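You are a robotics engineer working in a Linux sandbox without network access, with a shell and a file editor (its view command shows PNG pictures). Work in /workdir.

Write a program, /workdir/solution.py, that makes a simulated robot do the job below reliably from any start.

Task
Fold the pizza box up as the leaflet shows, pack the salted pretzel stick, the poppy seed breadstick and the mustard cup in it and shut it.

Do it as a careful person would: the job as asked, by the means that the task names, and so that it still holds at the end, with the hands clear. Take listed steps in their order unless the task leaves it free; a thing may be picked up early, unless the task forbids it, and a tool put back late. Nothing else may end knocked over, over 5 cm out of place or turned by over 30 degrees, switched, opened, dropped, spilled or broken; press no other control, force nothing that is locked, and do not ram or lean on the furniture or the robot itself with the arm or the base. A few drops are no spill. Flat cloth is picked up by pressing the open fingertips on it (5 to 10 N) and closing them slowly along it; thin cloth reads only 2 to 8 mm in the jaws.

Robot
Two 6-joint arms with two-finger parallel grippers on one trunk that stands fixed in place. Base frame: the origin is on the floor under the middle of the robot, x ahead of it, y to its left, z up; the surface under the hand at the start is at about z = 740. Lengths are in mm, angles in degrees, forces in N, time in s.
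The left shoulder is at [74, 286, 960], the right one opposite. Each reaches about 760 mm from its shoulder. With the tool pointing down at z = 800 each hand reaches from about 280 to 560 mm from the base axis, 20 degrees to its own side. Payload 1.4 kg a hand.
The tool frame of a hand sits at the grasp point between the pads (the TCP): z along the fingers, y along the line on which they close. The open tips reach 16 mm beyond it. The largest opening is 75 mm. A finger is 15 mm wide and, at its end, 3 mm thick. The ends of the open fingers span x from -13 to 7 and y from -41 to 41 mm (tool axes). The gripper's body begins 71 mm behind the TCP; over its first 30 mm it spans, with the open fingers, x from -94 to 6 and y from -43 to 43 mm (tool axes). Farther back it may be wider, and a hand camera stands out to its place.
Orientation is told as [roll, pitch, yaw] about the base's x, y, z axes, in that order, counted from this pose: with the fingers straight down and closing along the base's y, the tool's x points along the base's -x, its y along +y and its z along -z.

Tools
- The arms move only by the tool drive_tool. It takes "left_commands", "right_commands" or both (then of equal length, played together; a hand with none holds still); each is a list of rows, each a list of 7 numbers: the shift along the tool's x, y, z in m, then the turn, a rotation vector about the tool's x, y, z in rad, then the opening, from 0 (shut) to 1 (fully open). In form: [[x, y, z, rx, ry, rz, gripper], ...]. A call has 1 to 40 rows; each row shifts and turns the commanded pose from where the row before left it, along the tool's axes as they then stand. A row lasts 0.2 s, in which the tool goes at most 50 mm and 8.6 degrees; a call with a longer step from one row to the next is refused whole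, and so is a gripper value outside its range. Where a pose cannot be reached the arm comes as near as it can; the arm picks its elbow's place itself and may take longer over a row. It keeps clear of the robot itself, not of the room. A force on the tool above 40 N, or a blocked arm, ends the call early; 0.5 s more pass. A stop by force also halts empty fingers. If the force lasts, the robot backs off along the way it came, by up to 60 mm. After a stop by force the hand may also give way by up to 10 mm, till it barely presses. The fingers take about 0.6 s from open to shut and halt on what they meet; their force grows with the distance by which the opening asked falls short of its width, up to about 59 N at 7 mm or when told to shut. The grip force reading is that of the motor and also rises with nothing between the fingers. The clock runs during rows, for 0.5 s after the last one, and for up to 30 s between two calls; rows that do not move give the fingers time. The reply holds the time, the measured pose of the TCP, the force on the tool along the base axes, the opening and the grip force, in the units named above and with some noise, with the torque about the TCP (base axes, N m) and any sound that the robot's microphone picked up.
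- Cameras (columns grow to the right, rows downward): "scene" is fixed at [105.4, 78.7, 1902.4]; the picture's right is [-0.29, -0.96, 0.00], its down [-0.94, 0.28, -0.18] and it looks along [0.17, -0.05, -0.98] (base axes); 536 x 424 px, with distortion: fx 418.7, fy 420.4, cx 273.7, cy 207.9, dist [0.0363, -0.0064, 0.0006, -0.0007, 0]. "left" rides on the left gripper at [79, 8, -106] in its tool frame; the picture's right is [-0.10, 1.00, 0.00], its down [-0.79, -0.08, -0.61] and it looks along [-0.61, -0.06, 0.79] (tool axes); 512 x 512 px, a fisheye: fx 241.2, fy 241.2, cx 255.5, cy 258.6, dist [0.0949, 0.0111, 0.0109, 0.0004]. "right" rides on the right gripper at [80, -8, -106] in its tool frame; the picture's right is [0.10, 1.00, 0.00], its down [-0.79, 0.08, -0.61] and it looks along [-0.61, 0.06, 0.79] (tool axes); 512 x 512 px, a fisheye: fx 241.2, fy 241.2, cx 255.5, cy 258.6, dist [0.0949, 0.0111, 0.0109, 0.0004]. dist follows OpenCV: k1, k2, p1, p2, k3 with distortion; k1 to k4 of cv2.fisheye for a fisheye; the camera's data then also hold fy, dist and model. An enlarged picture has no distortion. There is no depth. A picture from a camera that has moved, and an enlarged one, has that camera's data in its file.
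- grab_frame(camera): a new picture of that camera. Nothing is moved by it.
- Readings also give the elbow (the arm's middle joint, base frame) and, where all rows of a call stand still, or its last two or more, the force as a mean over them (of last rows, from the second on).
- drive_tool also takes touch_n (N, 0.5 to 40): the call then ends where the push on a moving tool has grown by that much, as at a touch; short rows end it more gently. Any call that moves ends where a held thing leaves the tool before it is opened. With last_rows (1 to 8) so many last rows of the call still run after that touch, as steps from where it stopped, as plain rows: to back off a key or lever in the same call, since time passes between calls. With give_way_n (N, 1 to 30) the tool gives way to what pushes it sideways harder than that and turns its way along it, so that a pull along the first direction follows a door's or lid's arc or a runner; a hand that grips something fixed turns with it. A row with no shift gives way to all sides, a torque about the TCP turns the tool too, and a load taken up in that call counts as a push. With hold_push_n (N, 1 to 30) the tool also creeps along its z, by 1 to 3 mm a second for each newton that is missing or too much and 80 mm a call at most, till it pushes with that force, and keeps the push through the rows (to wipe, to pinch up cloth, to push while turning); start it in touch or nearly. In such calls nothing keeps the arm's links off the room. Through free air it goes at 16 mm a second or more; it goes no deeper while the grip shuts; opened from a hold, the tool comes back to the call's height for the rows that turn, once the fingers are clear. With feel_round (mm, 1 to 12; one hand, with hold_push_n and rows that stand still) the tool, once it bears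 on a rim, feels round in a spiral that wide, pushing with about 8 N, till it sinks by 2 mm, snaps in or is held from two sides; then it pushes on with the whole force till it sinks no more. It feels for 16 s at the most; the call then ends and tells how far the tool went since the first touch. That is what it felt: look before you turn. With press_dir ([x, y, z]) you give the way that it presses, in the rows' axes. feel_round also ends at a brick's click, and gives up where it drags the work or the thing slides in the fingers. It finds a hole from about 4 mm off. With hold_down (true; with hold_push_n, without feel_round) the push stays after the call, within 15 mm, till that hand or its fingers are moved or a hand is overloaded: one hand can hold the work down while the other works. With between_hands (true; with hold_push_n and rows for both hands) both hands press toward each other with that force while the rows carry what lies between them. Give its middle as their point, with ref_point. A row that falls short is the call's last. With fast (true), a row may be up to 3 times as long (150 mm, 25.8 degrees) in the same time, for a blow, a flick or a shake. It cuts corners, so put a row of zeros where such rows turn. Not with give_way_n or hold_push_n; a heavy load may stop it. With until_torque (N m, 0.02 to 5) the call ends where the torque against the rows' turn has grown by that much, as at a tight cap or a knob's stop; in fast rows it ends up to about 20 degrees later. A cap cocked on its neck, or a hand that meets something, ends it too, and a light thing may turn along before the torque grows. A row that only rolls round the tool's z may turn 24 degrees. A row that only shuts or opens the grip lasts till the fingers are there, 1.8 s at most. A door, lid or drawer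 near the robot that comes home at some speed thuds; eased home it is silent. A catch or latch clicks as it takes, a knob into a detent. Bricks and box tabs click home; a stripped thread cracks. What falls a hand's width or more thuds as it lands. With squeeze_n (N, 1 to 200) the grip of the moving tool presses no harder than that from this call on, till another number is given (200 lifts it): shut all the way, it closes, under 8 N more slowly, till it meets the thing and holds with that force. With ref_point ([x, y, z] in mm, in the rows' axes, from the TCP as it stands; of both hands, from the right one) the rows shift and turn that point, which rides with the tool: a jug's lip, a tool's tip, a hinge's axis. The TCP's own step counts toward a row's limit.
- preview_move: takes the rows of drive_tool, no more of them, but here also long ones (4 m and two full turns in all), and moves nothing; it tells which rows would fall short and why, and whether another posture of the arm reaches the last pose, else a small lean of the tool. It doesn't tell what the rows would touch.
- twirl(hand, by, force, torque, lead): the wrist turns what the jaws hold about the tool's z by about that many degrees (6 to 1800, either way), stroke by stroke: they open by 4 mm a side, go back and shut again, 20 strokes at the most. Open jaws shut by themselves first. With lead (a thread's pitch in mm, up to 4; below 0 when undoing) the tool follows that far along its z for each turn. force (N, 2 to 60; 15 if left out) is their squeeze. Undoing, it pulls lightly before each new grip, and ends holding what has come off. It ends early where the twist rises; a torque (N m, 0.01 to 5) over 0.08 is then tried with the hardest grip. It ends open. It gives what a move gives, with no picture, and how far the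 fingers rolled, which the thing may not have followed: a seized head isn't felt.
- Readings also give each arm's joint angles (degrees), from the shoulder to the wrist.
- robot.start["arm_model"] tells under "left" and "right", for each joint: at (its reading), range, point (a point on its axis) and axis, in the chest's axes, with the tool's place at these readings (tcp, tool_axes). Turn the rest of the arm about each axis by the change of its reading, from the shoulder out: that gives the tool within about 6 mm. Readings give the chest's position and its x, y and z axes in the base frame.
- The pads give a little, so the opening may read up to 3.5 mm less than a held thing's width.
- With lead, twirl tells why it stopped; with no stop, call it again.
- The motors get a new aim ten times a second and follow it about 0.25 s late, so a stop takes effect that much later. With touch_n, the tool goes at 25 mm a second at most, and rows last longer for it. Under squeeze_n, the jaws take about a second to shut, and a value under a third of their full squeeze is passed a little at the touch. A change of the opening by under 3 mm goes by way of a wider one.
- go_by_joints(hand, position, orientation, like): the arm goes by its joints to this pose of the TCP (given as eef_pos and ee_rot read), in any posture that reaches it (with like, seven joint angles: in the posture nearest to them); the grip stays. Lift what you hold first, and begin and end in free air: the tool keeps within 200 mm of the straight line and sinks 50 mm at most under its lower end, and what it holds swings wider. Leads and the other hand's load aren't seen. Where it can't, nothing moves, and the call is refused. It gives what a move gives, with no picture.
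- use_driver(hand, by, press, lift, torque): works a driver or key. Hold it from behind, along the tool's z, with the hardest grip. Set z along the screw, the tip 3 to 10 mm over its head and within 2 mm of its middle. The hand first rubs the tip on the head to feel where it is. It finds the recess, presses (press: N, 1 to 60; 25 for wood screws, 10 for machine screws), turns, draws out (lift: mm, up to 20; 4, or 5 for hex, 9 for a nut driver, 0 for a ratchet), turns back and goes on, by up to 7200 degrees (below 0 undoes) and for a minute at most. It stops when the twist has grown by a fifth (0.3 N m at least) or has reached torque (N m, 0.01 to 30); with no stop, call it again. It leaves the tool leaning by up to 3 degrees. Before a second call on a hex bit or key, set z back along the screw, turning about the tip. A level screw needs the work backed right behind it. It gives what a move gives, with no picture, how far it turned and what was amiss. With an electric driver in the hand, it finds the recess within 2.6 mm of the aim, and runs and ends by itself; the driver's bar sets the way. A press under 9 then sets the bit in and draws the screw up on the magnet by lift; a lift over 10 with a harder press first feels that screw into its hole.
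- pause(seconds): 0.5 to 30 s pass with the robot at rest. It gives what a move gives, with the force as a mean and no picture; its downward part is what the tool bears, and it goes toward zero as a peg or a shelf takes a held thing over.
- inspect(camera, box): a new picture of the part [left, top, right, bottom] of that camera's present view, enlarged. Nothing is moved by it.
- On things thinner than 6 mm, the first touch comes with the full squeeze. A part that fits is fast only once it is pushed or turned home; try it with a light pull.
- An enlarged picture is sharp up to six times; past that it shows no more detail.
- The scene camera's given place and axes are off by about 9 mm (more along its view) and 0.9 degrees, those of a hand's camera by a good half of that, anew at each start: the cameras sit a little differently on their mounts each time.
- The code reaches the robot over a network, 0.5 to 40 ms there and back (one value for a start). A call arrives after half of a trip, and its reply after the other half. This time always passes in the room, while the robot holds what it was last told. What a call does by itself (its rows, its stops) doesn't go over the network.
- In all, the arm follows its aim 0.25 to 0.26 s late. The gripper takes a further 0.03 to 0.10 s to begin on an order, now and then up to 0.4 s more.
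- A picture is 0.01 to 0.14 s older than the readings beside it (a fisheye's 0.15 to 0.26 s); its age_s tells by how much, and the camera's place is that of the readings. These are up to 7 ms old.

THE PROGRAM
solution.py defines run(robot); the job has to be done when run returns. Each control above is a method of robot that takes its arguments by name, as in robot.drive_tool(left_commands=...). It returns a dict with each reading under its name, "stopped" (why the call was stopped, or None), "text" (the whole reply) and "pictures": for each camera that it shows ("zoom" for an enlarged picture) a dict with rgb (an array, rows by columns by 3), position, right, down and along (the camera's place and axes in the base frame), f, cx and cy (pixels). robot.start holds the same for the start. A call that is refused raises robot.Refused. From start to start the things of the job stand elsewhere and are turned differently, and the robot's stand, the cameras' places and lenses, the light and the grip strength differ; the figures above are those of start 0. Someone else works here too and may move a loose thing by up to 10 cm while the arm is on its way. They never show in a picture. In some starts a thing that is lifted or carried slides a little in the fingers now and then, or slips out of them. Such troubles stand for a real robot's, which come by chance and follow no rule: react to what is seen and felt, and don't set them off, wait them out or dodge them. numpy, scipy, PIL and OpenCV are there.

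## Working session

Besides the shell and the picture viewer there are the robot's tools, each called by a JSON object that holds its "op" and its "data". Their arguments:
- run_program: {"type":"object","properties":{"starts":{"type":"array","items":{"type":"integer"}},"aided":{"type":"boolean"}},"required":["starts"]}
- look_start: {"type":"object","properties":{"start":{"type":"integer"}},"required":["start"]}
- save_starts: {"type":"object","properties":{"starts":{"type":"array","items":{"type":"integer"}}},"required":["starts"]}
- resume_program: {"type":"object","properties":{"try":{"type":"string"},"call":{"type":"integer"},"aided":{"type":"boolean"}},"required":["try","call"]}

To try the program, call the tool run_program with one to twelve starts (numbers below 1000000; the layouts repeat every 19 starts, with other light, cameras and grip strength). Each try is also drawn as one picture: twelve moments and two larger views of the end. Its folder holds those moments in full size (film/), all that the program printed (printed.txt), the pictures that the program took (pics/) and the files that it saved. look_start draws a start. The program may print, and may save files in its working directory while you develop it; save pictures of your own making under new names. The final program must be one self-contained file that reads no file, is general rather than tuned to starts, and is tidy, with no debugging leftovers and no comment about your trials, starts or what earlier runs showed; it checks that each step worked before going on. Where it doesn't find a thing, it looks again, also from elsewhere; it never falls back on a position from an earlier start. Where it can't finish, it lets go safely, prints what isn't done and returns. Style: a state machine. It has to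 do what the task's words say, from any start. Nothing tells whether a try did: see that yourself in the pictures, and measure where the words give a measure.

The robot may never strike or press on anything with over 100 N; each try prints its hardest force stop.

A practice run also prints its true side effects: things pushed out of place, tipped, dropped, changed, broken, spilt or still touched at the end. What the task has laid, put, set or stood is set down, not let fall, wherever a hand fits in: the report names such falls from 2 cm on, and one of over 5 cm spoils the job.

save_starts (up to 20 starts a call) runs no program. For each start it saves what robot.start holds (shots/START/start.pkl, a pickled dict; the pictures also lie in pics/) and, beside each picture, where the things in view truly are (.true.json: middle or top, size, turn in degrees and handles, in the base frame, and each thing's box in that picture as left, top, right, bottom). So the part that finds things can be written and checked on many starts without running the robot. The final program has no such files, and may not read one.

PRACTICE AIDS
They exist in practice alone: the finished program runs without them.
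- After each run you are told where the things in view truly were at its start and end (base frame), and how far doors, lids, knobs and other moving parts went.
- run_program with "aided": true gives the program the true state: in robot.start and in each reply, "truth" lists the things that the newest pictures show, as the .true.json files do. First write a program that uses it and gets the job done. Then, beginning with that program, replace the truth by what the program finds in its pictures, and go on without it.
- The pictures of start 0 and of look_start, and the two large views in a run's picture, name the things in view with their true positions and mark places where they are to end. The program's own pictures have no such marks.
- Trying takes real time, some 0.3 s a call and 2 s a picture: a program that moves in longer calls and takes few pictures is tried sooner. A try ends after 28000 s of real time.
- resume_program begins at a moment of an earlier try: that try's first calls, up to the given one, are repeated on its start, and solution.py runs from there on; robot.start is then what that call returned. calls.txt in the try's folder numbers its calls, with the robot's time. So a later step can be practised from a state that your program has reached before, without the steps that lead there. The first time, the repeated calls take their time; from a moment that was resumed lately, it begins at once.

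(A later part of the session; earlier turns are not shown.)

```bash
cd /workdir && ls && wc -l src/*.py && cat mk.sh l.sh
```

```text
__pycache__
dev
e.py
e_pinch.py
l.sh
last.sh
m.png
mk.sh
mont.py
old
pics
rs.sh
runs
shots
solution.py
src
start0
t.py
t2.py
  100 src/a_base.py
  263 src/b_motion.py
  146 src/c_box.py
  263 src/d_sight.py
   93 src/e_survey.py
  108 src/f_things.py
  535 src/g_hands.py
  243 src/h_job.py
 1751 total
# usage: sh mk.sh "TRUTH=1;STOP='pack'" [rundir call]
(cat src/*.py; echo; echo "TRUTH=0; STOP=None; SCENE=0; STATE=None; $1"; [ -n "$2" ] && echo "STATE='$(cat runs/$2/s$3.hex)'"; cat dev/rig.py) > solution.py; python3 -m py_compile solution.py
awk -v a=$2 -v b=$3 '{n=($1+0>0)?$1:$2+0; if(n>=a&&n<=b)print}' runs/$1/log.txt | grep -v golag | cut -c1-${4:-120}
```

```bash
cd /workdir && cat src/a_base.py src/b_motion.py
```

```text
"""Folds a pizza box from its flat blank, packs two bread sticks and a mustard cup and shuts it."""
import re
from collections import Counter, namedtuple
from contextlib import suppress
from copy import copy
from itertools import product
from operator import itemgetter

import cv2
import numpy as np
from scipy.spatial.transform import Rotation

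X, Y, Z = np.eye(3)
ZERO = np.zeros(3)
HANDS = ('left', 'right')
TABLE = 740.0


class Upset(Exception):
    """A move did not run as planned."""


class Lost(Upset):
    """The box is not where the hands look for it."""


class GiveUp(Exception):
    """A step cannot be finished."""


# ---------------------------------------------------------------- geometry

def vec(*values):
    return np.array(values, float)


def norm(v):
    return float(np.linalg.norm(v))


def unit(v):
    return np.asarray(v, float) / norm(v)


def sind(a):
    return np.sin(np.radians(a))


def cosd(a):
    return np.cos(np.radians(a))


def atand(y, x):
    return np.degrees(np.arctan2(y, x))


def wrap(a, period=360.0):
    return (a + period / 2) % period - period / 2


def cross(a, b):
    return vec(a[1] * b[2] - a[2] * b[1], a[2] * b[0] - a[0] * b[2], a[0] * b[1] - a[1] * b[0])


def rx(a):
    c, s = cosd(a), sind(a)
    return np.array([[1, 0, 0], [0, c, -s], [0, s, c]])


def ry(a):
    c, s = cosd(a), sind(a)
    return np.array([[c, 0, s], [0, 1, 0], [-s, 0, c]])


def rz(a):
    c, s = cosd(a), sind(a)
    return np.array([[c, -s, 0], [s, c, 0], [0, 0, 1]])


def turn(w):
    """Matrix of a rotation vector in degrees."""
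    return cv2.Rodrigues(np.radians(np.asarray(w, float)))[0]


def turn_of(R):
    """Rotation vector of a matrix, in degrees."""
    return np.degrees(Rotation.from_matrix(R).as_rotvec())


def axes(z, x):
    """Tool axes with the fingers along z and the camera toward x."""
    z = unit(z)
    x = unit(x - z * (z @ x))
    return np.column_stack([x, cross(z, x), z])


def camera_axes(picture):
    return np.column_stack([picture['right'], picture['down'], picture['along']])


# ---------------------------------------------------------------- arms

SHOULDER = {'left': vec(60, 300, 960), 'right': vec(60, -300, 960)}
STIFFNESS = np.radians([80, 80, 80, 10, 10, 10])   # N m per degree
FRICTION_LAG = vec(.2, .48, .4, .3, .32, .28)      # degrees
FLEX = vec(.05, .05, .05, .45, .7, .5)             # degrees per N m that the readings miss
JOINT_LIMIT = vec(148, 118, 174, 88.5, 88.5, 118)
MAX_LEAD = 115                                     # mm by which a command may lie beyond the tool
TIP = 15.5
OPEN = 75.0
FREE = 34                                          # mm per row in free air

# Where the TCP truly is to be, the opening, the force that the tool point `at` is to exert,
# and how many mm a row may cover on the way there.
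Goal = namedtuple('Goal', 'p R opening force at step', defaults=(ZERO, ZERO, 30))


def chain(hand, q):
    """TCP, tool axes and the (point, axis) of each joint."""
    p, R = SHOULDER[hand], rz(q[0])
    joints = [(p, Z)]
    for link, angle in ((vec(20, 0, 0), q[1]), (vec(0, 0, 264), q[2]), (vec(-60, 0, 245), q[3])):
        p = p + R @ link
        joints.append((p, R[:, 1]))
        R = R @ ry(angle)
    p = p + R[:, 2] * 73.9
    joints.append((p, -R[:, 0]))
    R = R @ rx(-q[4])
    joints.append((p, -R[:, 2]))
    R = R @ rz(-q[5])
    return p + R @ vec(44, 0, 166.7), R, joints


def solve_joints(hand, p, R):
    """Joint angles for a pose, and the room left to the nearest limit (about degrees)."""
    wrist = p - R @ vec(44, 0, 166.7) - SHOULDER[hand]
    q1 = atand(wrist[1], wrist[0])
    out, across, z = vec(cosd(q1), sind(q1), 0), vec(-sind(q1), cosd(q1), 0), R[:, 2]
    link = unit(z - across * (across @ z))
    reach = wrist - 73.9 * link - 20 * out
    bend = np.degrees(np.arccos(np.clip((reach @ reach - 264 ** 2 - 252.2 ** 2) / (528 * 252.2), -1, .99)))
    q2 = atand(reach @ out, reach[2]) - atand(252.2 * sind(bend), 264 + 252.2 * cosd(bend))
    q3 = bend + 13.78
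    side = cross(link, across)
    q = vec(q1, q2, q3, atand(link @ out, link[2]) % 360 - q2 - q3, np.degrees(np.arcsin(across @ z)),
            atand(cross(side, R[:, 0]) @ z, -side @ R[:, 0]))
    return q, min((513 - norm(reach)) / 3, *(JOINT_LIMIT - abs(q)))


def jacobian(joints, point):
    """Joint torques (N m) per newton at a point."""
    return np.array([cross(axis, point - origin) for origin, axis in joints]) / 1000


def true_pose(hand, cal, q):
    """Tool pose at joint readings q; cal holds joint offsets, sag and the shoulder's error."""
    _, R, joints = chain(hand, q)
    at = [origin for origin, _ in joints]
    masses = (((at[1] + at[2]) / 2, 1.4), ((at[2] + at[3]) / 2, 1.0),
              ((at[3] + at[4]) / 2 + joints[4][1] * 40, .45), (at[4] + R[:, 2] * 50, 1.0))
    q = q + cal[:6]
    for i in range(1, 5):
        lever = sum(m * (c - at[i]) for c, m in masses[i - 1:])
        q[i] += cal[5 + i] * cross(lever, joints[i][1])[2] * .00981
    p, R, _ = chain(hand, q)
    base = turn(cal[13:16])
    return base @ (p - SHOULDER[hand]) + SHOULDER[hand] + cal[10:13], base @ R


def blend(a, b, t):
    R = a.R @ turn(turn_of(a.R.T @ b.R) * t)
    return Goal(a.p + (b.p - a.p) * t, R, a.opening + (b.opening - a.opening) * t,
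                a.force + (b.force - a.force) * t, a.at + (b.at - a.at) * t)


def raised(goal, lift, **changes):
    return goal._replace(p=goal.p + lift * Z, **changes)


class Arm:
    """Turns true goals into commands, allowing for the soft joints and their friction."""

    def __init__(self, hand, reply):
        self.hand = hand
        self.side = 1 if hand == 'left' else -1
        self.cal = np.r_[np.zeros(6), FLEX[1:5], np.zeros(12)]
        self.cast = np.zeros(2)
        self.read(reply)
        self.command, self.adrift = self.reading, False
        self.restart(self.width)
        (p, R), picture = self.reading, reply['pictures'][hand]
        self.mount = R.T @ (picture['position'] - p), R.T @ camera_axes(picture)

    def read(self, reply):
        R = Rotation.from_euler('xyz', reply[self.hand + '_ee_rot'], degrees=True).as_matrix()
        self.reading = vec(*reply[self.hand + '_eef_pos']), R * vec(-1, 1, -1)
        self.q = solve_joints(self.hand, *self.reading)[0]
        self.width = reply[self.hand + '_grip_width']

    def restart(self, opening):
        """Drops the planned way and takes the present pose as the goal."""
        self.q_command = solve_joints(self.hand, *self.command)[0]
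        self.q_wanted = self.q
        self.heading = np.zeros(6)
        self.goal = Goal(*true_pose(self.hand, self.cal, self.q), opening)

    def recalibrate(self, cal):
        self.cal = cal
        self.goal = Goal(*true_pose(self.hand, cal, self.q_wanted), self.goal.opening)

    def load(self):
        """Joint torques by which the arm presses on something."""
        return STIFFNESS * (self.q_command - FRICTION_LAG * self.heading - self.q)

    def pose(self):
        return true_pose(self.hand, self.cal, self.q - FLEX * self.load())

    def camera(self, cal, p, R):
        """Place and axes of the hand's camera at a tool pose."""
        return p + R @ (self.mount[0] + cal[16:19]), R @ turn(cal[19:]) @ self.mount[1]

    def lag(self):
        """How far the working point of the tool is from its goal."""
        p, R = self.pose()
        return self.goal.p - p + (self.goal.R - R) @ self.goal.at

    def aim(self, goal):
        """Joint command for a goal, and its room to the limits."""
        p, R = goal.p, goal.R
        q, room = solve_joints(self.hand, p, R)
        for _ in range(2):
            p_true, R_true = true_pose(self.hand, self.cal, q)
            p_read, R_read, _ = chain(self.hand, q)
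            q, room = solve_joints(self.hand, p + p_read - p_true, R @ R_true.T @ R_read)
        p, R, joints = chain(self.hand, q)
        J = jacobian(joints, p + R @ goal.at)
        lead = (1 / STIFFNESS + FLEX) * (J @ goal.force)
        q = q + lead * min(1, MAX_LEAD / (norm(J.T @ np.radians(lead)) * 1000 + 1e-6))
        return np.clip(q, -JOINT_LIMIT, JOINT_LIMIT), min(room, q[2] - 22, *(JOINT_LIMIT - abs(q)))

    def outward(self, point):
        return unit((point - SHOULDER[self.hand]) * (1, 1, 0))

    def within_reach(self, goal):
        """The goal with the fingers leaning outward by as much as it takes to reach it."""
        axis = cross(self.outward(goal.p), Z)
        for lean in range(0, 50, 4):
            R = turn(axis * lean) @ goal.R
            leaning = goal._replace(p=goal.p + (goal.R - R) @ goal.at, R=R)
            if self.aim(leaning)[1] > 2:
                return leaning
        return goal

    def path(self, goals):
        """(joints, opening) for each row of a way through the goals: straight, or by the joints in free air."""
        rows = []
        for goal in goals:
            start = self.goal
            (first, _), (last, room) = self.aim(start), self.aim(goal)
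            if room < -3:
                raise Upset(f'the {self.hand} hand cannot reach {goal.p.round()}')
            count = int(np.ceil(max(norm(goal.p - start.p) / goal.step, norm(turn_of(start.R.T @ goal.R)) / 7,
                                    norm(goal.force - start.force) / 7, 1e-6,
                                    abs(last - first).max() / 8 * (goal.step == FREE))))
            for t in np.arange(1, count + 1) / count:
                between = blend(start, goal, t)
                rows.append((first + (last - first) * t if goal.step == FREE else self.aim(between)[0], between.opening))
            self.goal = goal
        return rows

    def commands(self, q, opening):
        """Commanded poses, one for each row, that take the arm to these joint angles."""
        self.heading = np.clip(self.heading + (q - self.q_wanted) / .3, -1, 1)
        self.q_wanted = q
        start, self.q_command = self.q_command, q + FRICTION_LAG * self.heading
        (p0, R0, _), (p, R, _) = chain(self.hand, start), chain(self.hand, self.q_command)
        count = int(max(norm(p - p0) / 40, norm(turn_of(R0.T @ R)) / 8.2, norm(self.q_command - start) / 20)) + 1
        count += count > 1
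        return [Goal(*chain(self.hand, start + (self.q_command - start) * (i + 1) / count)[:2], opening)
                for i in range(count)]

    def rows(self, commands):
        rows, (p0, R0) = [], self.command
        for p, R, opening, *_ in commands:
            rows.append([*(R0.T @ (p - p0) / 1000).tolist(), *np.radians(turn_of(R0.T @ R)).tolist(),
                         float(np.clip(opening / OPEN, 0, 1))])
            p0, R0 = p, R
        return rows


class Body:
    """Both arms behind one way of moving."""

    def __init__(self, robot):
        self.robot = robot
        self.reply = robot.start
        self.arms = {hand: Arm(hand, robot.start) for hand in HANDS}
        self.clicks = 0

    def ask(self, control, **arguments):
        reply = getattr(self.robot, control)(**arguments)
        self.clicks += reply['text'].count('click')
        return reply

    def do(self, control, **arguments):
        self.reply = self.ask(control, **arguments)
        for arm in self.arms.values():
            arm.read(self.reply)

    def wait(self, seconds):
        self.do('pause', seconds=seconds)

    def resync(self):
        """Makes the commands agree with where the arms are after a stop."""
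        for hand, arm in self.arms.items():
            if arm.adrift:
                arm.command = arm.reading
                with suppress(self.robot.Refused):
                    self.do('go_by_joints', hand=hand, position=self.reply[hand + '_eef_pos'],
                            orientation=self.reply[hand + '_ee_rot'])
                    arm.adrift = False
            arm.restart(arm.goal.opening)

    def move(self, ways, **options):
        """Moves arms through their goals together."""
        paths = {arm: arm.path(goals) for arm, goals in ways.items()}
        length = max(map(len, paths.values()))
        index = 0
        while index < length:
            batch = {arm: [] for arm in paths}
            size = 0
            while index < length and size < 30:
                for arm, path in paths.items():
                    batch[arm] += arm.commands(*path[min(index, len(path) - 1)])
                size = max(map(len, batch.values()))
                for commands in batch.values():
                    commands += commands[-1:] * (size - len(commands))
                index += 1
            self.do('drive_tool', **self.cleared(batch), **options)
            for arm, commands in batch.items():
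                arm.command = commands[-1][:2]
                arm.q_command = solve_joints(arm.hand, *arm.command)[0]
            if self.reply['stopped'] or 'hand out' in self.reply['text']:
                for arm in self.arms.values():
                    arm.adrift = True
                raise Upset(self.reply['stopped'] or 'a pose was out of reach')

    def cleared(self, batch):
        """Rows for these commands; those that a push would lead into the trunk are moved off it."""
        for _ in range(9):
            rows = {arm.hand + '_commands': arm.rows(commands) for arm, commands in batch.items()}
            text = self.ask('preview_move', **rows)['text']
            short = re.search(r'(left|right) hand would fall short: row ([\d, ]+) \(row \d+: ([^;]*)', text)
            if not short:
                return rows
            if 'body' not in short[3]:
                break
            commands = batch[self.arms[short[1]]]
            for i in map(int, short[2].split(',')):
                commands[i - 1] = commands[i - 1]._replace(p=commands[i - 1].p + 8 * X)
        raise Upset(text)
```

```bash
cd /workdir && cat src/c_box.py src/d_sight.py
```

```text
# ---------------------------------------------------------------- the blank

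def mirrored(polygon):
    return [(-u, v) for u, v in polygon][::-1]


def symmetric(half):
    return half + mirrored(half)


# Box frame: u across the blank and away from the robot, v toward the lid, z up from the table.
Panel = namedtuple('Panel', 'parent pivot out outline')
WALL = 51.5
SIDE = [(96.5, -99.5), (148, -99.5), (148, 99.5), (96.5, 99.5)]
FRONT_EAR = [(99.5, -159), (135, -159), (146, -138), (146, -98.2), (99.5, -98.2)]
BACK_EAR = [(100.5, 98.2), (146, 98.2), (146, 137), (136, 157), (100.5, 157)]
WING = [(92.2, 158.5), (101, 161), (110, 166.5), (119, 176), (126.5, 187), (136, 206), (136, 323), (92.2, 340)]
PANELS = {
    'base': Panel(None, ZERO, Y, symmetric([(96.5, -101.5), (96.5, 101.5)])),
    'far side': Panel('base', 96.5 * X, X, SIDE),
    'near side': Panel('base', -96.5 * X, -X, mirrored(SIDE)),
    'far front ear': Panel('far side', -98.2 * Y, -Y, FRONT_EAR),
    'near front ear': Panel('near side', -98.2 * Y, -Y, mirrored(FRONT_EAR)),
    'far back ear': Panel('far side', 98.2 * Y, Y, BACK_EAR),
    'near back ear': Panel('near side', 98.2 * Y, Y, mirrored(BACK_EAR)),
    'front wall': Panel('base', -101.5 * Y, -Y, symmetric([(98, -152.7), (98, -101.5)])),
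    'wall top': Panel('front wall', -152.7 * Y, -Y, symmetric([(94.5, -159.6), (94.5, -152.7)])),
    'inner wall': Panel('wall top', -159.6 * Y, -Y,
                        symmetric([(36, -210), (39, -213), (68, -213), (71, -210), (91, -210), (94, -159.6)])),
    'back wall': Panel('base', 101.5 * Y, Y, symmetric([(97, 101.5), (97, 152.5)])),
    'lid': Panel('back wall', 152.5 * Y, Y, symmetric([(92.2, 152.5), (92.2, 345.5)])),
    'far wing': Panel('lid', 92.2 * X, X, WING),
    'near wing': Panel('lid', -92.2 * X, -X, mirrored(WING)),
    'flap': Panel('lid', 345.5 * Y, Y, symmetric([(88, 345.5), (75.5, 390)])),
}
SIDES, WINGS = ('near side', 'far side'), ('near wing', 'far wing')


class Box:
    """Pose of the blank on the table, how far it is tipped up about its front crease, and each crease's angle."""

    def __init__(self, x, y, yaw, angles=None, tip=0.0):
        self.pose = vec(x, y, yaw)
        self.angles = angles or dict.fromkeys(PANELS, 0.0)
        self.tip = tip
        self.lid_side = 1 if cosd(yaw) > 0 else -1
        level, pivot = rz(yaw) * vec(self.lid_side, 1, 1), PANELS['front wall'].pivot + 1.5 * Z
        self.axes = level @ rx(tip)
        self.origin = vec(x, y, TABLE) + (level - self.axes) @ pivot

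    def moved(self, change):
        return Box(*(self.pose + change), self.angles, self.tip)

    def folded(self, angles):
        return Box(*self.pose, {**self.angles, **angles}, self.tip)

    def tipped(self, tip):
        return Box(*self.pose, self.angles, tip)

    def unmirrored(self, x, y, yaw):
        """A pose of this box as it would be with the lid on the left, or the other way round."""
        return x, y * self.lid_side, wrap(yaw if self.lid_side > 0 else 180 - yaw)

    def near(self, other, slack):
        x, y, yaw = other.pose - self.pose
        return (abs(vec(x, y, wrap(yaw))) < slack).all()

    def frames(self):
        """For each panel, the rotation and shift that take it from the flat blank to its place in the box frame."""
        frames = {}
        for name, panel in PANELS.items():
            R, t = frames.get(panel.parent, (np.eye(3), 1.5 * Z))
            fold = turn(cross(panel.out, Z) * self.angles[name])
            frames[name] = R @ fold, t + R @ (panel.pivot - fold @ panel.pivot)
        return frames

    def place(self, flat, owner):
        """Where points of the flat blank are in the box frame; owner numbers their panels."""
        R, t = map(np.array, zip(*self.frames().values()))
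        return np.einsum('nij,...nj->...ni', R[owner], flat) + t[owner]

    def hinge(self, name, along=0.0):
        """A point of a crease, the way to the panel's free edge, and the way in which it folds."""
        panel = PANELS[name]
        R, t = self.frames()[name]
        return R @ (panel.pivot + along * abs(cross(panel.out, Z))) + t, R @ panel.out, R[:, 2]

    def world(self, point):
        return self.origin + np.asarray(point) @ self.axes.T

    def local(self, point):
        return (point - self.origin) @ self.axes

    def goal(self, point, fingers, camera, width, pad=None, depth=0.0, force=ZERO, opening=None, step=30):
        """Goal that puts a fingertip at a point; pad picks the finger on that side, depth a place up its pad."""
        R = axes(self.axes @ fingers, self.axes @ camera)
        at = vec(1, 0 if pad is None else np.sign(R[:, 1] @ self.axes @ pad) * width / 2, TIP - depth)
        return Goal(self.world(point) - R @ at, R, width if opening is None else opening, self.axes @ force, at, step)


def draw_blank():
    """Map of the flat blank with the number of the panel at each millimetre."""
    chart = np.full((620, 320), -1, np.int16)
    for number, panel in enumerate(PANELS.values()):
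        cv2.fillPoly(chart, [np.int32((np.array(panel.outline) + (160, 220)) * 16)], number, shift=4)
    return chart


def panel_at(flat, chart=draw_blank()):
    return chart[np.clip(flat[..., 1] + 220.5, 0, 619).astype(int), np.clip(flat[..., 0] + 160.5, 0, 319).astype(int)]


def trace_rims():
    """Points all round each panel, the way out of the panel there, and the panel's number."""
    rows = []
    for number, panel in enumerate(PANELS.values()):
        corners = [vec(*corner, 0) for corner in panel.outline]
        for a, b in zip(corners, corners[1:] + corners[:1]):
            count = max(1, round(norm(b - a) / 6))
            rows += [(a + (b - a) * (i + .5) / count, cross(unit(b - a), Z), number) for i in range(count)]
    return map(np.array, zip(*rows))


RIM, RIM_OUT, RIM_PANEL = trace_rims()
RIM_NEIGHBOUR = np.where(panel_at(RIM + RIM_OUT * 1.1) < 0, -1, panel_at(RIM + RIM_OUT * 2))


def moving_with(names):
    """For each panel, whether it moves with one of these creases."""
    moves = {None: False}
    for name, panel in PANELS.items():
        moves[name] = name in names or moves[panel.parent]
    return np.array([moves[name] for name in PANELS])


def first_hit(box, eye, points):
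    """At what share of the way from the eye to each point (box frame) the first panel lies."""
    nearest = np.full(points.shape[:-1], np.inf)
    for number, (R, t) in enumerate(box.frames().values()):
        start, way = (eye - t) @ R, (points - eye) @ R
        share = -start[2] / (way[..., 2] + 1e-9)
        hit = (share > 0) & (panel_at(start + way * share[..., None]) == number)
        nearest[hit] = np.minimum(nearest, share)[hit]
    return nearest


# ---------------------------------------------------------------- seeing the box

def sample(layer, pixels):
    flat = pixels.reshape(-1, pixels.shape[-2], 2).astype('f4')
    values = cv2.remap(layer.astype('f4', copy=False), flat, None, cv2.INTER_LINEAR)
    return values.reshape(pixels.shape[:-1] + layer.shape[2:])


class View:
    """A picture, the place of its camera, and which of its pixels show card or table."""

    def __init__(self, picture, cast=(0, 0)):
        self.p = vec(*picture['position'])
        self.R = camera_axes(picture)
        self.f = vec(picture['f'], picture.get('fy', picture['f']))
        self.centre = vec(picture['cx'], picture['cy'])
        self.dist = picture.get('dist', np.zeros(4))
        self.fisheye = picture.get('model') == 'fisheye'
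        self.image = cv2.GaussianBlur(picture['rgb'].astype('f4'), (0, 0), .7)
        red, green, blue = np.log(self.image + 4).transpose(2, 0, 1)
        self.redness, self.yellowness = red - green - cast[0], green - blue - cast[1]
        self.warmth = self.image[..., 0] - .7 * self.image[..., 1]
        self.sort(self.image.max(2) > 18)

    def sort(self, seen):
        self.seen = seen
        self.card = np.float32(seen & (self.redness > .06) & (self.redness + self.yellowness > .4))
        self.table = np.float32(seen & (self.redness < -.15) & (self.yellowness > -.2))
        self.ground = np.maximum(self.table, (seen & (self.image[..., 1] > 75)) - self.card)
        self.vote = self.card * np.clip(self.image[..., 0] / 25 - 1.4, 0, 1) - .5 * (self.table + self.ground)

    def hide_hand(self, p, R, width):
        """Leaves out the pixels that show the camera's own hand."""
        solids = [[(x, y, z) for x in (12, -40, -94) for y in (-56, 0, 56) for z in (-64, -100, -140)]]
        for side in (1, -1):
            finger = ((6, -1, 17), (6, 4, 17), (-5, -1, 17), (8, -1, -71), (8, 27, -62), (8, 24, -46), (-77, -1, -71))
            solids.append([(x, side * (y + width / 2), z) for x, y, z in finger])
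        hand = np.zeros(self.seen.shape, np.uint8)
        for solid in solids:
            cv2.fillConvexPoly(hand, cv2.convexHull(np.int32(self.pixels(p + np.array(solid) @ R.T))), 1)
        self.sort(self.seen & (cv2.dilate(hand, np.ones((5, 5), np.uint8)) == 0))

    def moved(self, change):
        view = copy(self)
        view.p, view.R = self.p + change[:3], turn(change[3:]) @ self.R
        return view

    def pixels(self, points):
        ray = (points - self.p) @ self.R
        off_axis = np.hypot(ray[..., 0], ray[..., 1]) + 1e-9
        angle = np.minimum(np.arctan2(off_axis, ray[..., 2]), 1.35 if self.fisheye else 1.0)
        radius, terms = (angle, self.dist[:4]) if self.fisheye else (np.tan(angle), self.dist[:2])
        radius = radius * np.polyval([*terms[::-1], 1], radius ** 2)
        return ray[..., :2] * (radius / off_axis)[..., None] * self.f + self.centre


# Rim points by number, the shift from each to the card's surface, their pixels, the way across the edge
# in the picture, and whether the edge has no card behind it.
Edges = namedtuple('Edges', 'index shift pixel across outer')


def some(edges, chosen):
    return Edges(*(part[chosen] for part in edges))


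def expected_edges(view, box):
    """The edges that a box in this state would show."""
    eye = box.local(view.p)
    point, beyond, above = box.place(np.array([RIM, RIM + RIM_OUT, RIM + Z]), RIM_PANEL)
    out, normal = beyond - point, above - point
    aside = np.cross(np.cross(normal, out), point - eye)
    aside /= np.linalg.norm(aside, axis=1)[:, None]
    straight, one, other = first_hit(box, eye, np.array([point, point + 5 * aside, point - 5 * aside]))
    outer = np.isinf(one) != np.isinf(other)
    aside[np.isfinite(one)] *= -1
    cut = RIM_NEIGHBOUR < 0
    bent = (RIM_NEIGHBOUR < RIM_PANEL) & (outer | (vec(*box.angles.values())[RIM_PANEL] > 30))
    shift = aside * (outer * np.where(cut, 1.5 * abs((aside * normal).sum(1)), 1.4))[:, None]
    pixel, ahead, past = view.pixels(box.world(point + shift + np.array([0 * out, np.cross(normal, out), aside])))
    across = (ahead - pixel)[:, ::-1] * (1, -1)
    across *= (np.sign((across * (past - pixel)).sum(1)) / (np.linalg.norm(across, axis=1) + 1e-9))[:, None]
    shown = (cut | bent) & ((1 - straight) * np.linalg.norm(point - eye, axis=1) < 3) & (sample(view.seen, pixel) > .9)
    return Edges(np.flatnonzero(shown), shift[shown], pixel[shown], across[shown], outer[shown])


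def find_edges(view, edges, reach):
    """Those of the expected edges that the picture shows within reach pixels, at the pixels where it does."""
    steps = np.arange(-reach - 6, reach + 6.1, .5)
    if not len(edges.index):
        return edges
    line = edges.pixel[:, None] + edges.across[:, None] * steps[:, None]
    card = sample(view.card, line)
    behind = np.where(edges.outer[:, None], sample(view.ground, line), card)
    slope = np.where(edges.outer[:, None], -np.gradient(sample(view.warmth, line), axis=1),
                     .5 * abs(np.gradient(sample(view.image[..., 0], line), axis=1)))
    middle = np.arange(12, len(steps) - 12)
    suits = sum(card[:, middle - k] for k in range(4, 10)) * sum(behind[:, middle + k] for k in range(5, 11)) > 25
    strength = suits * slope[:, middle]
    best = (strength * np.exp(-.5 * (steps[middle] / reach) ** 2)).argmax(1)
    rows, near = np.arange(len(best)), middle[best][:, None] + np.arange(-4, 5)
    weight = slope[rows[:, None], near]
    weight = np.maximum(weight - .3 * weight.max(1)[:, None], 1e-9)
    offset = (weight * steps[near]).sum(1) / weight.sum(1)
    found = strength[rows, best] > 1.2
    return some(edges._replace(pixel=edges.pixel + edges.across * offset[:, None]), found)


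def edge_misses(view, box, edges):
    point = box.world(box.place(RIM[edges.index], RIM_PANEL[edges.index]) + edges.shift)
    return ((view.pixels(point) - edges.pixel) * edges.across).sum(1)


def settle(misses, weight, start, spread, scale):
    """A few robust Gauss-Newton steps; spread tells how far from zero each unknown is likely to be."""
    x = start
    for _ in range(3):
        miss = misses(x)
        J = np.column_stack([(misses(x + .01 * step) - miss) / .01 for step in np.eye(len(x))])
        change = np.zeros(len(x))
        for _ in range(6):
            trust = weight / (1 + ((miss + J @ change) / scale) ** 2) / (2 * scale) ** 2
            change = -np.linalg.solve((J.T * trust) @ J + np.diag(spread ** -2.0),
                                      (J.T * trust) @ miss + x / spread ** 2)
        x = x + change
        if abs(change).max() < 1:
            break
    return x


def fit(box, views, reaches, creases=(), ignored=(), box_slack=(30, 30, 8), camera_slack=(.8, .2)):
    """Box and views, shifted and folded so that the edges agree.

    creases tells by about how much each may change; the panels that move with the ignored ones do not count.
    """
    spread = np.r_[box_slack, [creases[name] for name in creases], np.tile(np.repeat(camera_slack, 3), len(views))]
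    counts = ~moving_with(ignored)[RIM_PANEL]

    def state(x):
        angles = {name: box.angles[name] + change for name, change in zip(creases, x[3:])}
        nudges = x[3 + len(creases):].reshape(-1, 6)
        return box.moved(x[:3]).folded(angles), [view.moved(nudge) for view, nudge in zip(views, nudges)]

    def misses(x):
        guess, cameras = state(x)
        return np.concatenate([edge_misses(view, guess, edges) for view, edges in zip(cameras, found)])

    unknowns = np.zeros(len(spread))
    for reach in reaches:
        now, moved = state(unknowns)
        found = [find_edges(view, expected_edges(view, now), reach) for view in moved]
        inner = .05 * (len(creases) > 0 and reach < 7)
        weight = np.concatenate([np.where(edges.outer, 1, inner) * counts[edges.index] for edges in found])
        unknowns = settle(misses, weight, unknowns, spread, reach / 5)
    return state(unknowns)


def agreement(box, views, ignored=()):
    """Share of the box's outline, where not hidden, that the pictures confirm."""
    confirmed, visible = 0, 12
    for view in views:
        edges = expected_edges(view, box)
        edges = some(edges, edges.outer & ~moving_with(ignored)[RIM_PANEL[edges.index]])
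        if len(edges.index):
            sides = edges.pixel + np.multiply.outer((-4, 4), edges.across)
            visible += (sample(view.card + view.ground, sides).min(0) > .5).sum()
            confirmed += (abs(edge_misses(view, box, find_edges(view, edges, 3))) < 2.5).sum()
    return confirmed / visible


def coverage(box, views):
    """By how many pixels the box covers more card than table."""
    score, rim = 0.0, box.world(box.place(RIM, RIM_PANEL))
    for view in views:
        pixels, cover = np.int32(view.pixels(rim) * 4), np.zeros(view.vote[::2, ::2].shape, np.uint8)
        for number in range(len(PANELS)):
            cv2.fillPoly(cover, [pixels[RIM_PANEL == number]], 1, shift=3)
        score += 4 * view.vote[::2, ::2][cover > 0].sum()
    return score


def likeness(box, views):
    """The coverage, and more for each cut edge that shows against other card."""
    score = coverage(box, views)
    for view in views:
        edges = expected_edges(view, box)
        edges = some(edges, ~edges.outer & (RIM_NEIGHBOUR[edges.index] < 0))
        if len(edges.index):
            line = np.log(sample(view.image[..., 0], edges.pixel + np.multiply.outer((-2.5, 0, 2.5), edges.across)) + 15)
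            score += 150 * (np.minimum(np.ptp(line, axis=0), .25) - .1).sum()
    return score


def search(box, views, shift, swing, ignored=()):
    """The pose, up to shift mm and swing degrees away, at which the box covers most card and has least around it."""
    flat = np.mgrid[-140:141:28, -200:381:29, 0:1].reshape(3, -1).T.astype(float)
    flat = flat[(panel_at(flat) >= 0) & ~moving_with(ignored)[panel_at(flat)]]
    inside = box.place(flat, panel_at(flat))
    around = box.place(RIM + 14 * RIM_OUT, RIM_PANEL)[::4]
    around = around[np.isinf(first_hit(box, 1e4 * Z, around)) & (around[:, 2] < 5)]
    signs = np.r_[np.ones(len(inside)), -.5 * np.ones(len(around))]
    shifts = np.mgrid[-shift:shift + 1:15, -shift:shift + 1:15, 0:1].reshape(3, -1).T
    changes = []
    for yaw in range(-swing, swing + 1, 6):
        points = box.moved(yaw * Z).world(np.vstack([inside, around])) + shifts[:, None]
        score = sum(sample(view.vote, view.pixels(points)) for view in views) @ signs
        changes.append((score.max(), *shifts[score.argmax(), :2], yaw))
    return box.moved(max(changes)[1:])


# The flat blank as one picture shows it, the view placed to suit it, and how well the two agree.
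Sighting = namedtuple('Sighting', 'box view agreement')


def sight_blank(view, guess, shift, swing):
    box = fit(search(guess, [view], shift, swing), [view], (20, 12))[0]
    views = fit(box, [view], (30, 20, 10, 5, 3, 3), box_slack=(1e-3,) * 3, camera_slack=(25, 5))[1]
    return Sighting(box, views[0], agreement(box, views))


def colour_cast(view, blank):
    """By how much the flat blank looks redder and yellower than card does in white light."""
    pixels = view.pixels(blank.world(np.mgrid[-60:60:5, -70:300:5, 3:4].reshape(3, -1).T))
    colours = sample(np.dstack([view.redness, view.yellowness]), pixels)[sample(view.seen, pixels) > .9]
    return np.median(np.vstack([colours - (.21, .36), (0, 0)]), axis=0)


def find_blank(view):
    sightings = (sight_blank(view, Box(420, 0, yaw), 270, 60) for yaw in (0, 180))
    return max(sightings, key=lambda sighting: sighting.agreement)


def follow(box, views, unsure):
    """The state near to this one that looks most like the views; unsure lists the angles that some creases may have."""
    loose = {side: 4 for side in SIDES if box.angles[side] > 5 and box.angles['inner wall'] < 80}
    box = fit(box, views, (14, 8, 4), loose, unsure, box_slack=(8, 8, 3))[0]
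    if not unsure:
        return box
    creases = {**dict.fromkeys(SIDES if 'front wall' in unsure else loose, 4), **dict.fromkeys(unsure, 10)}

    def refined(options, score):
        options = sorted(options, key=lambda option: score(option, views))[-2:]
        fits = [fit(option, views, (12, 6, 3), creases, box_slack=(3, 3, 1))[0] for option in options]
        return [(likeness(option, views), option) for option in fits]

    results = refined([box], coverage)
    if len(unsure) > 1:
        mixes = np.random.default_rng(0).permutation(list(product(*unsure.values())))[:400]
        results += refined([box.folded(dict(zip(unsure, mix))) for mix in mixes], coverage)
    for name, angles in unsure.items():
        box = max(results, key=itemgetter(0))[1]
        results += refined([box.folded({name: angle}) for angle in angles], likeness)
    return max(results, key=itemgetter(0))[1]


def track(box, views, unsure):
    """The box as the views show it, also if it has been moved; None if they do not show it."""
    options = [follow(box, views, unsure)]
    if agreement(options[0], views) < .75:
        options.append(follow(search(box, views, 135, 36, unsure), views, unsure))
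    best = max(options, key=lambda option: coverage(option, views))
    return best if agreement(best, views) > .45 else None
```

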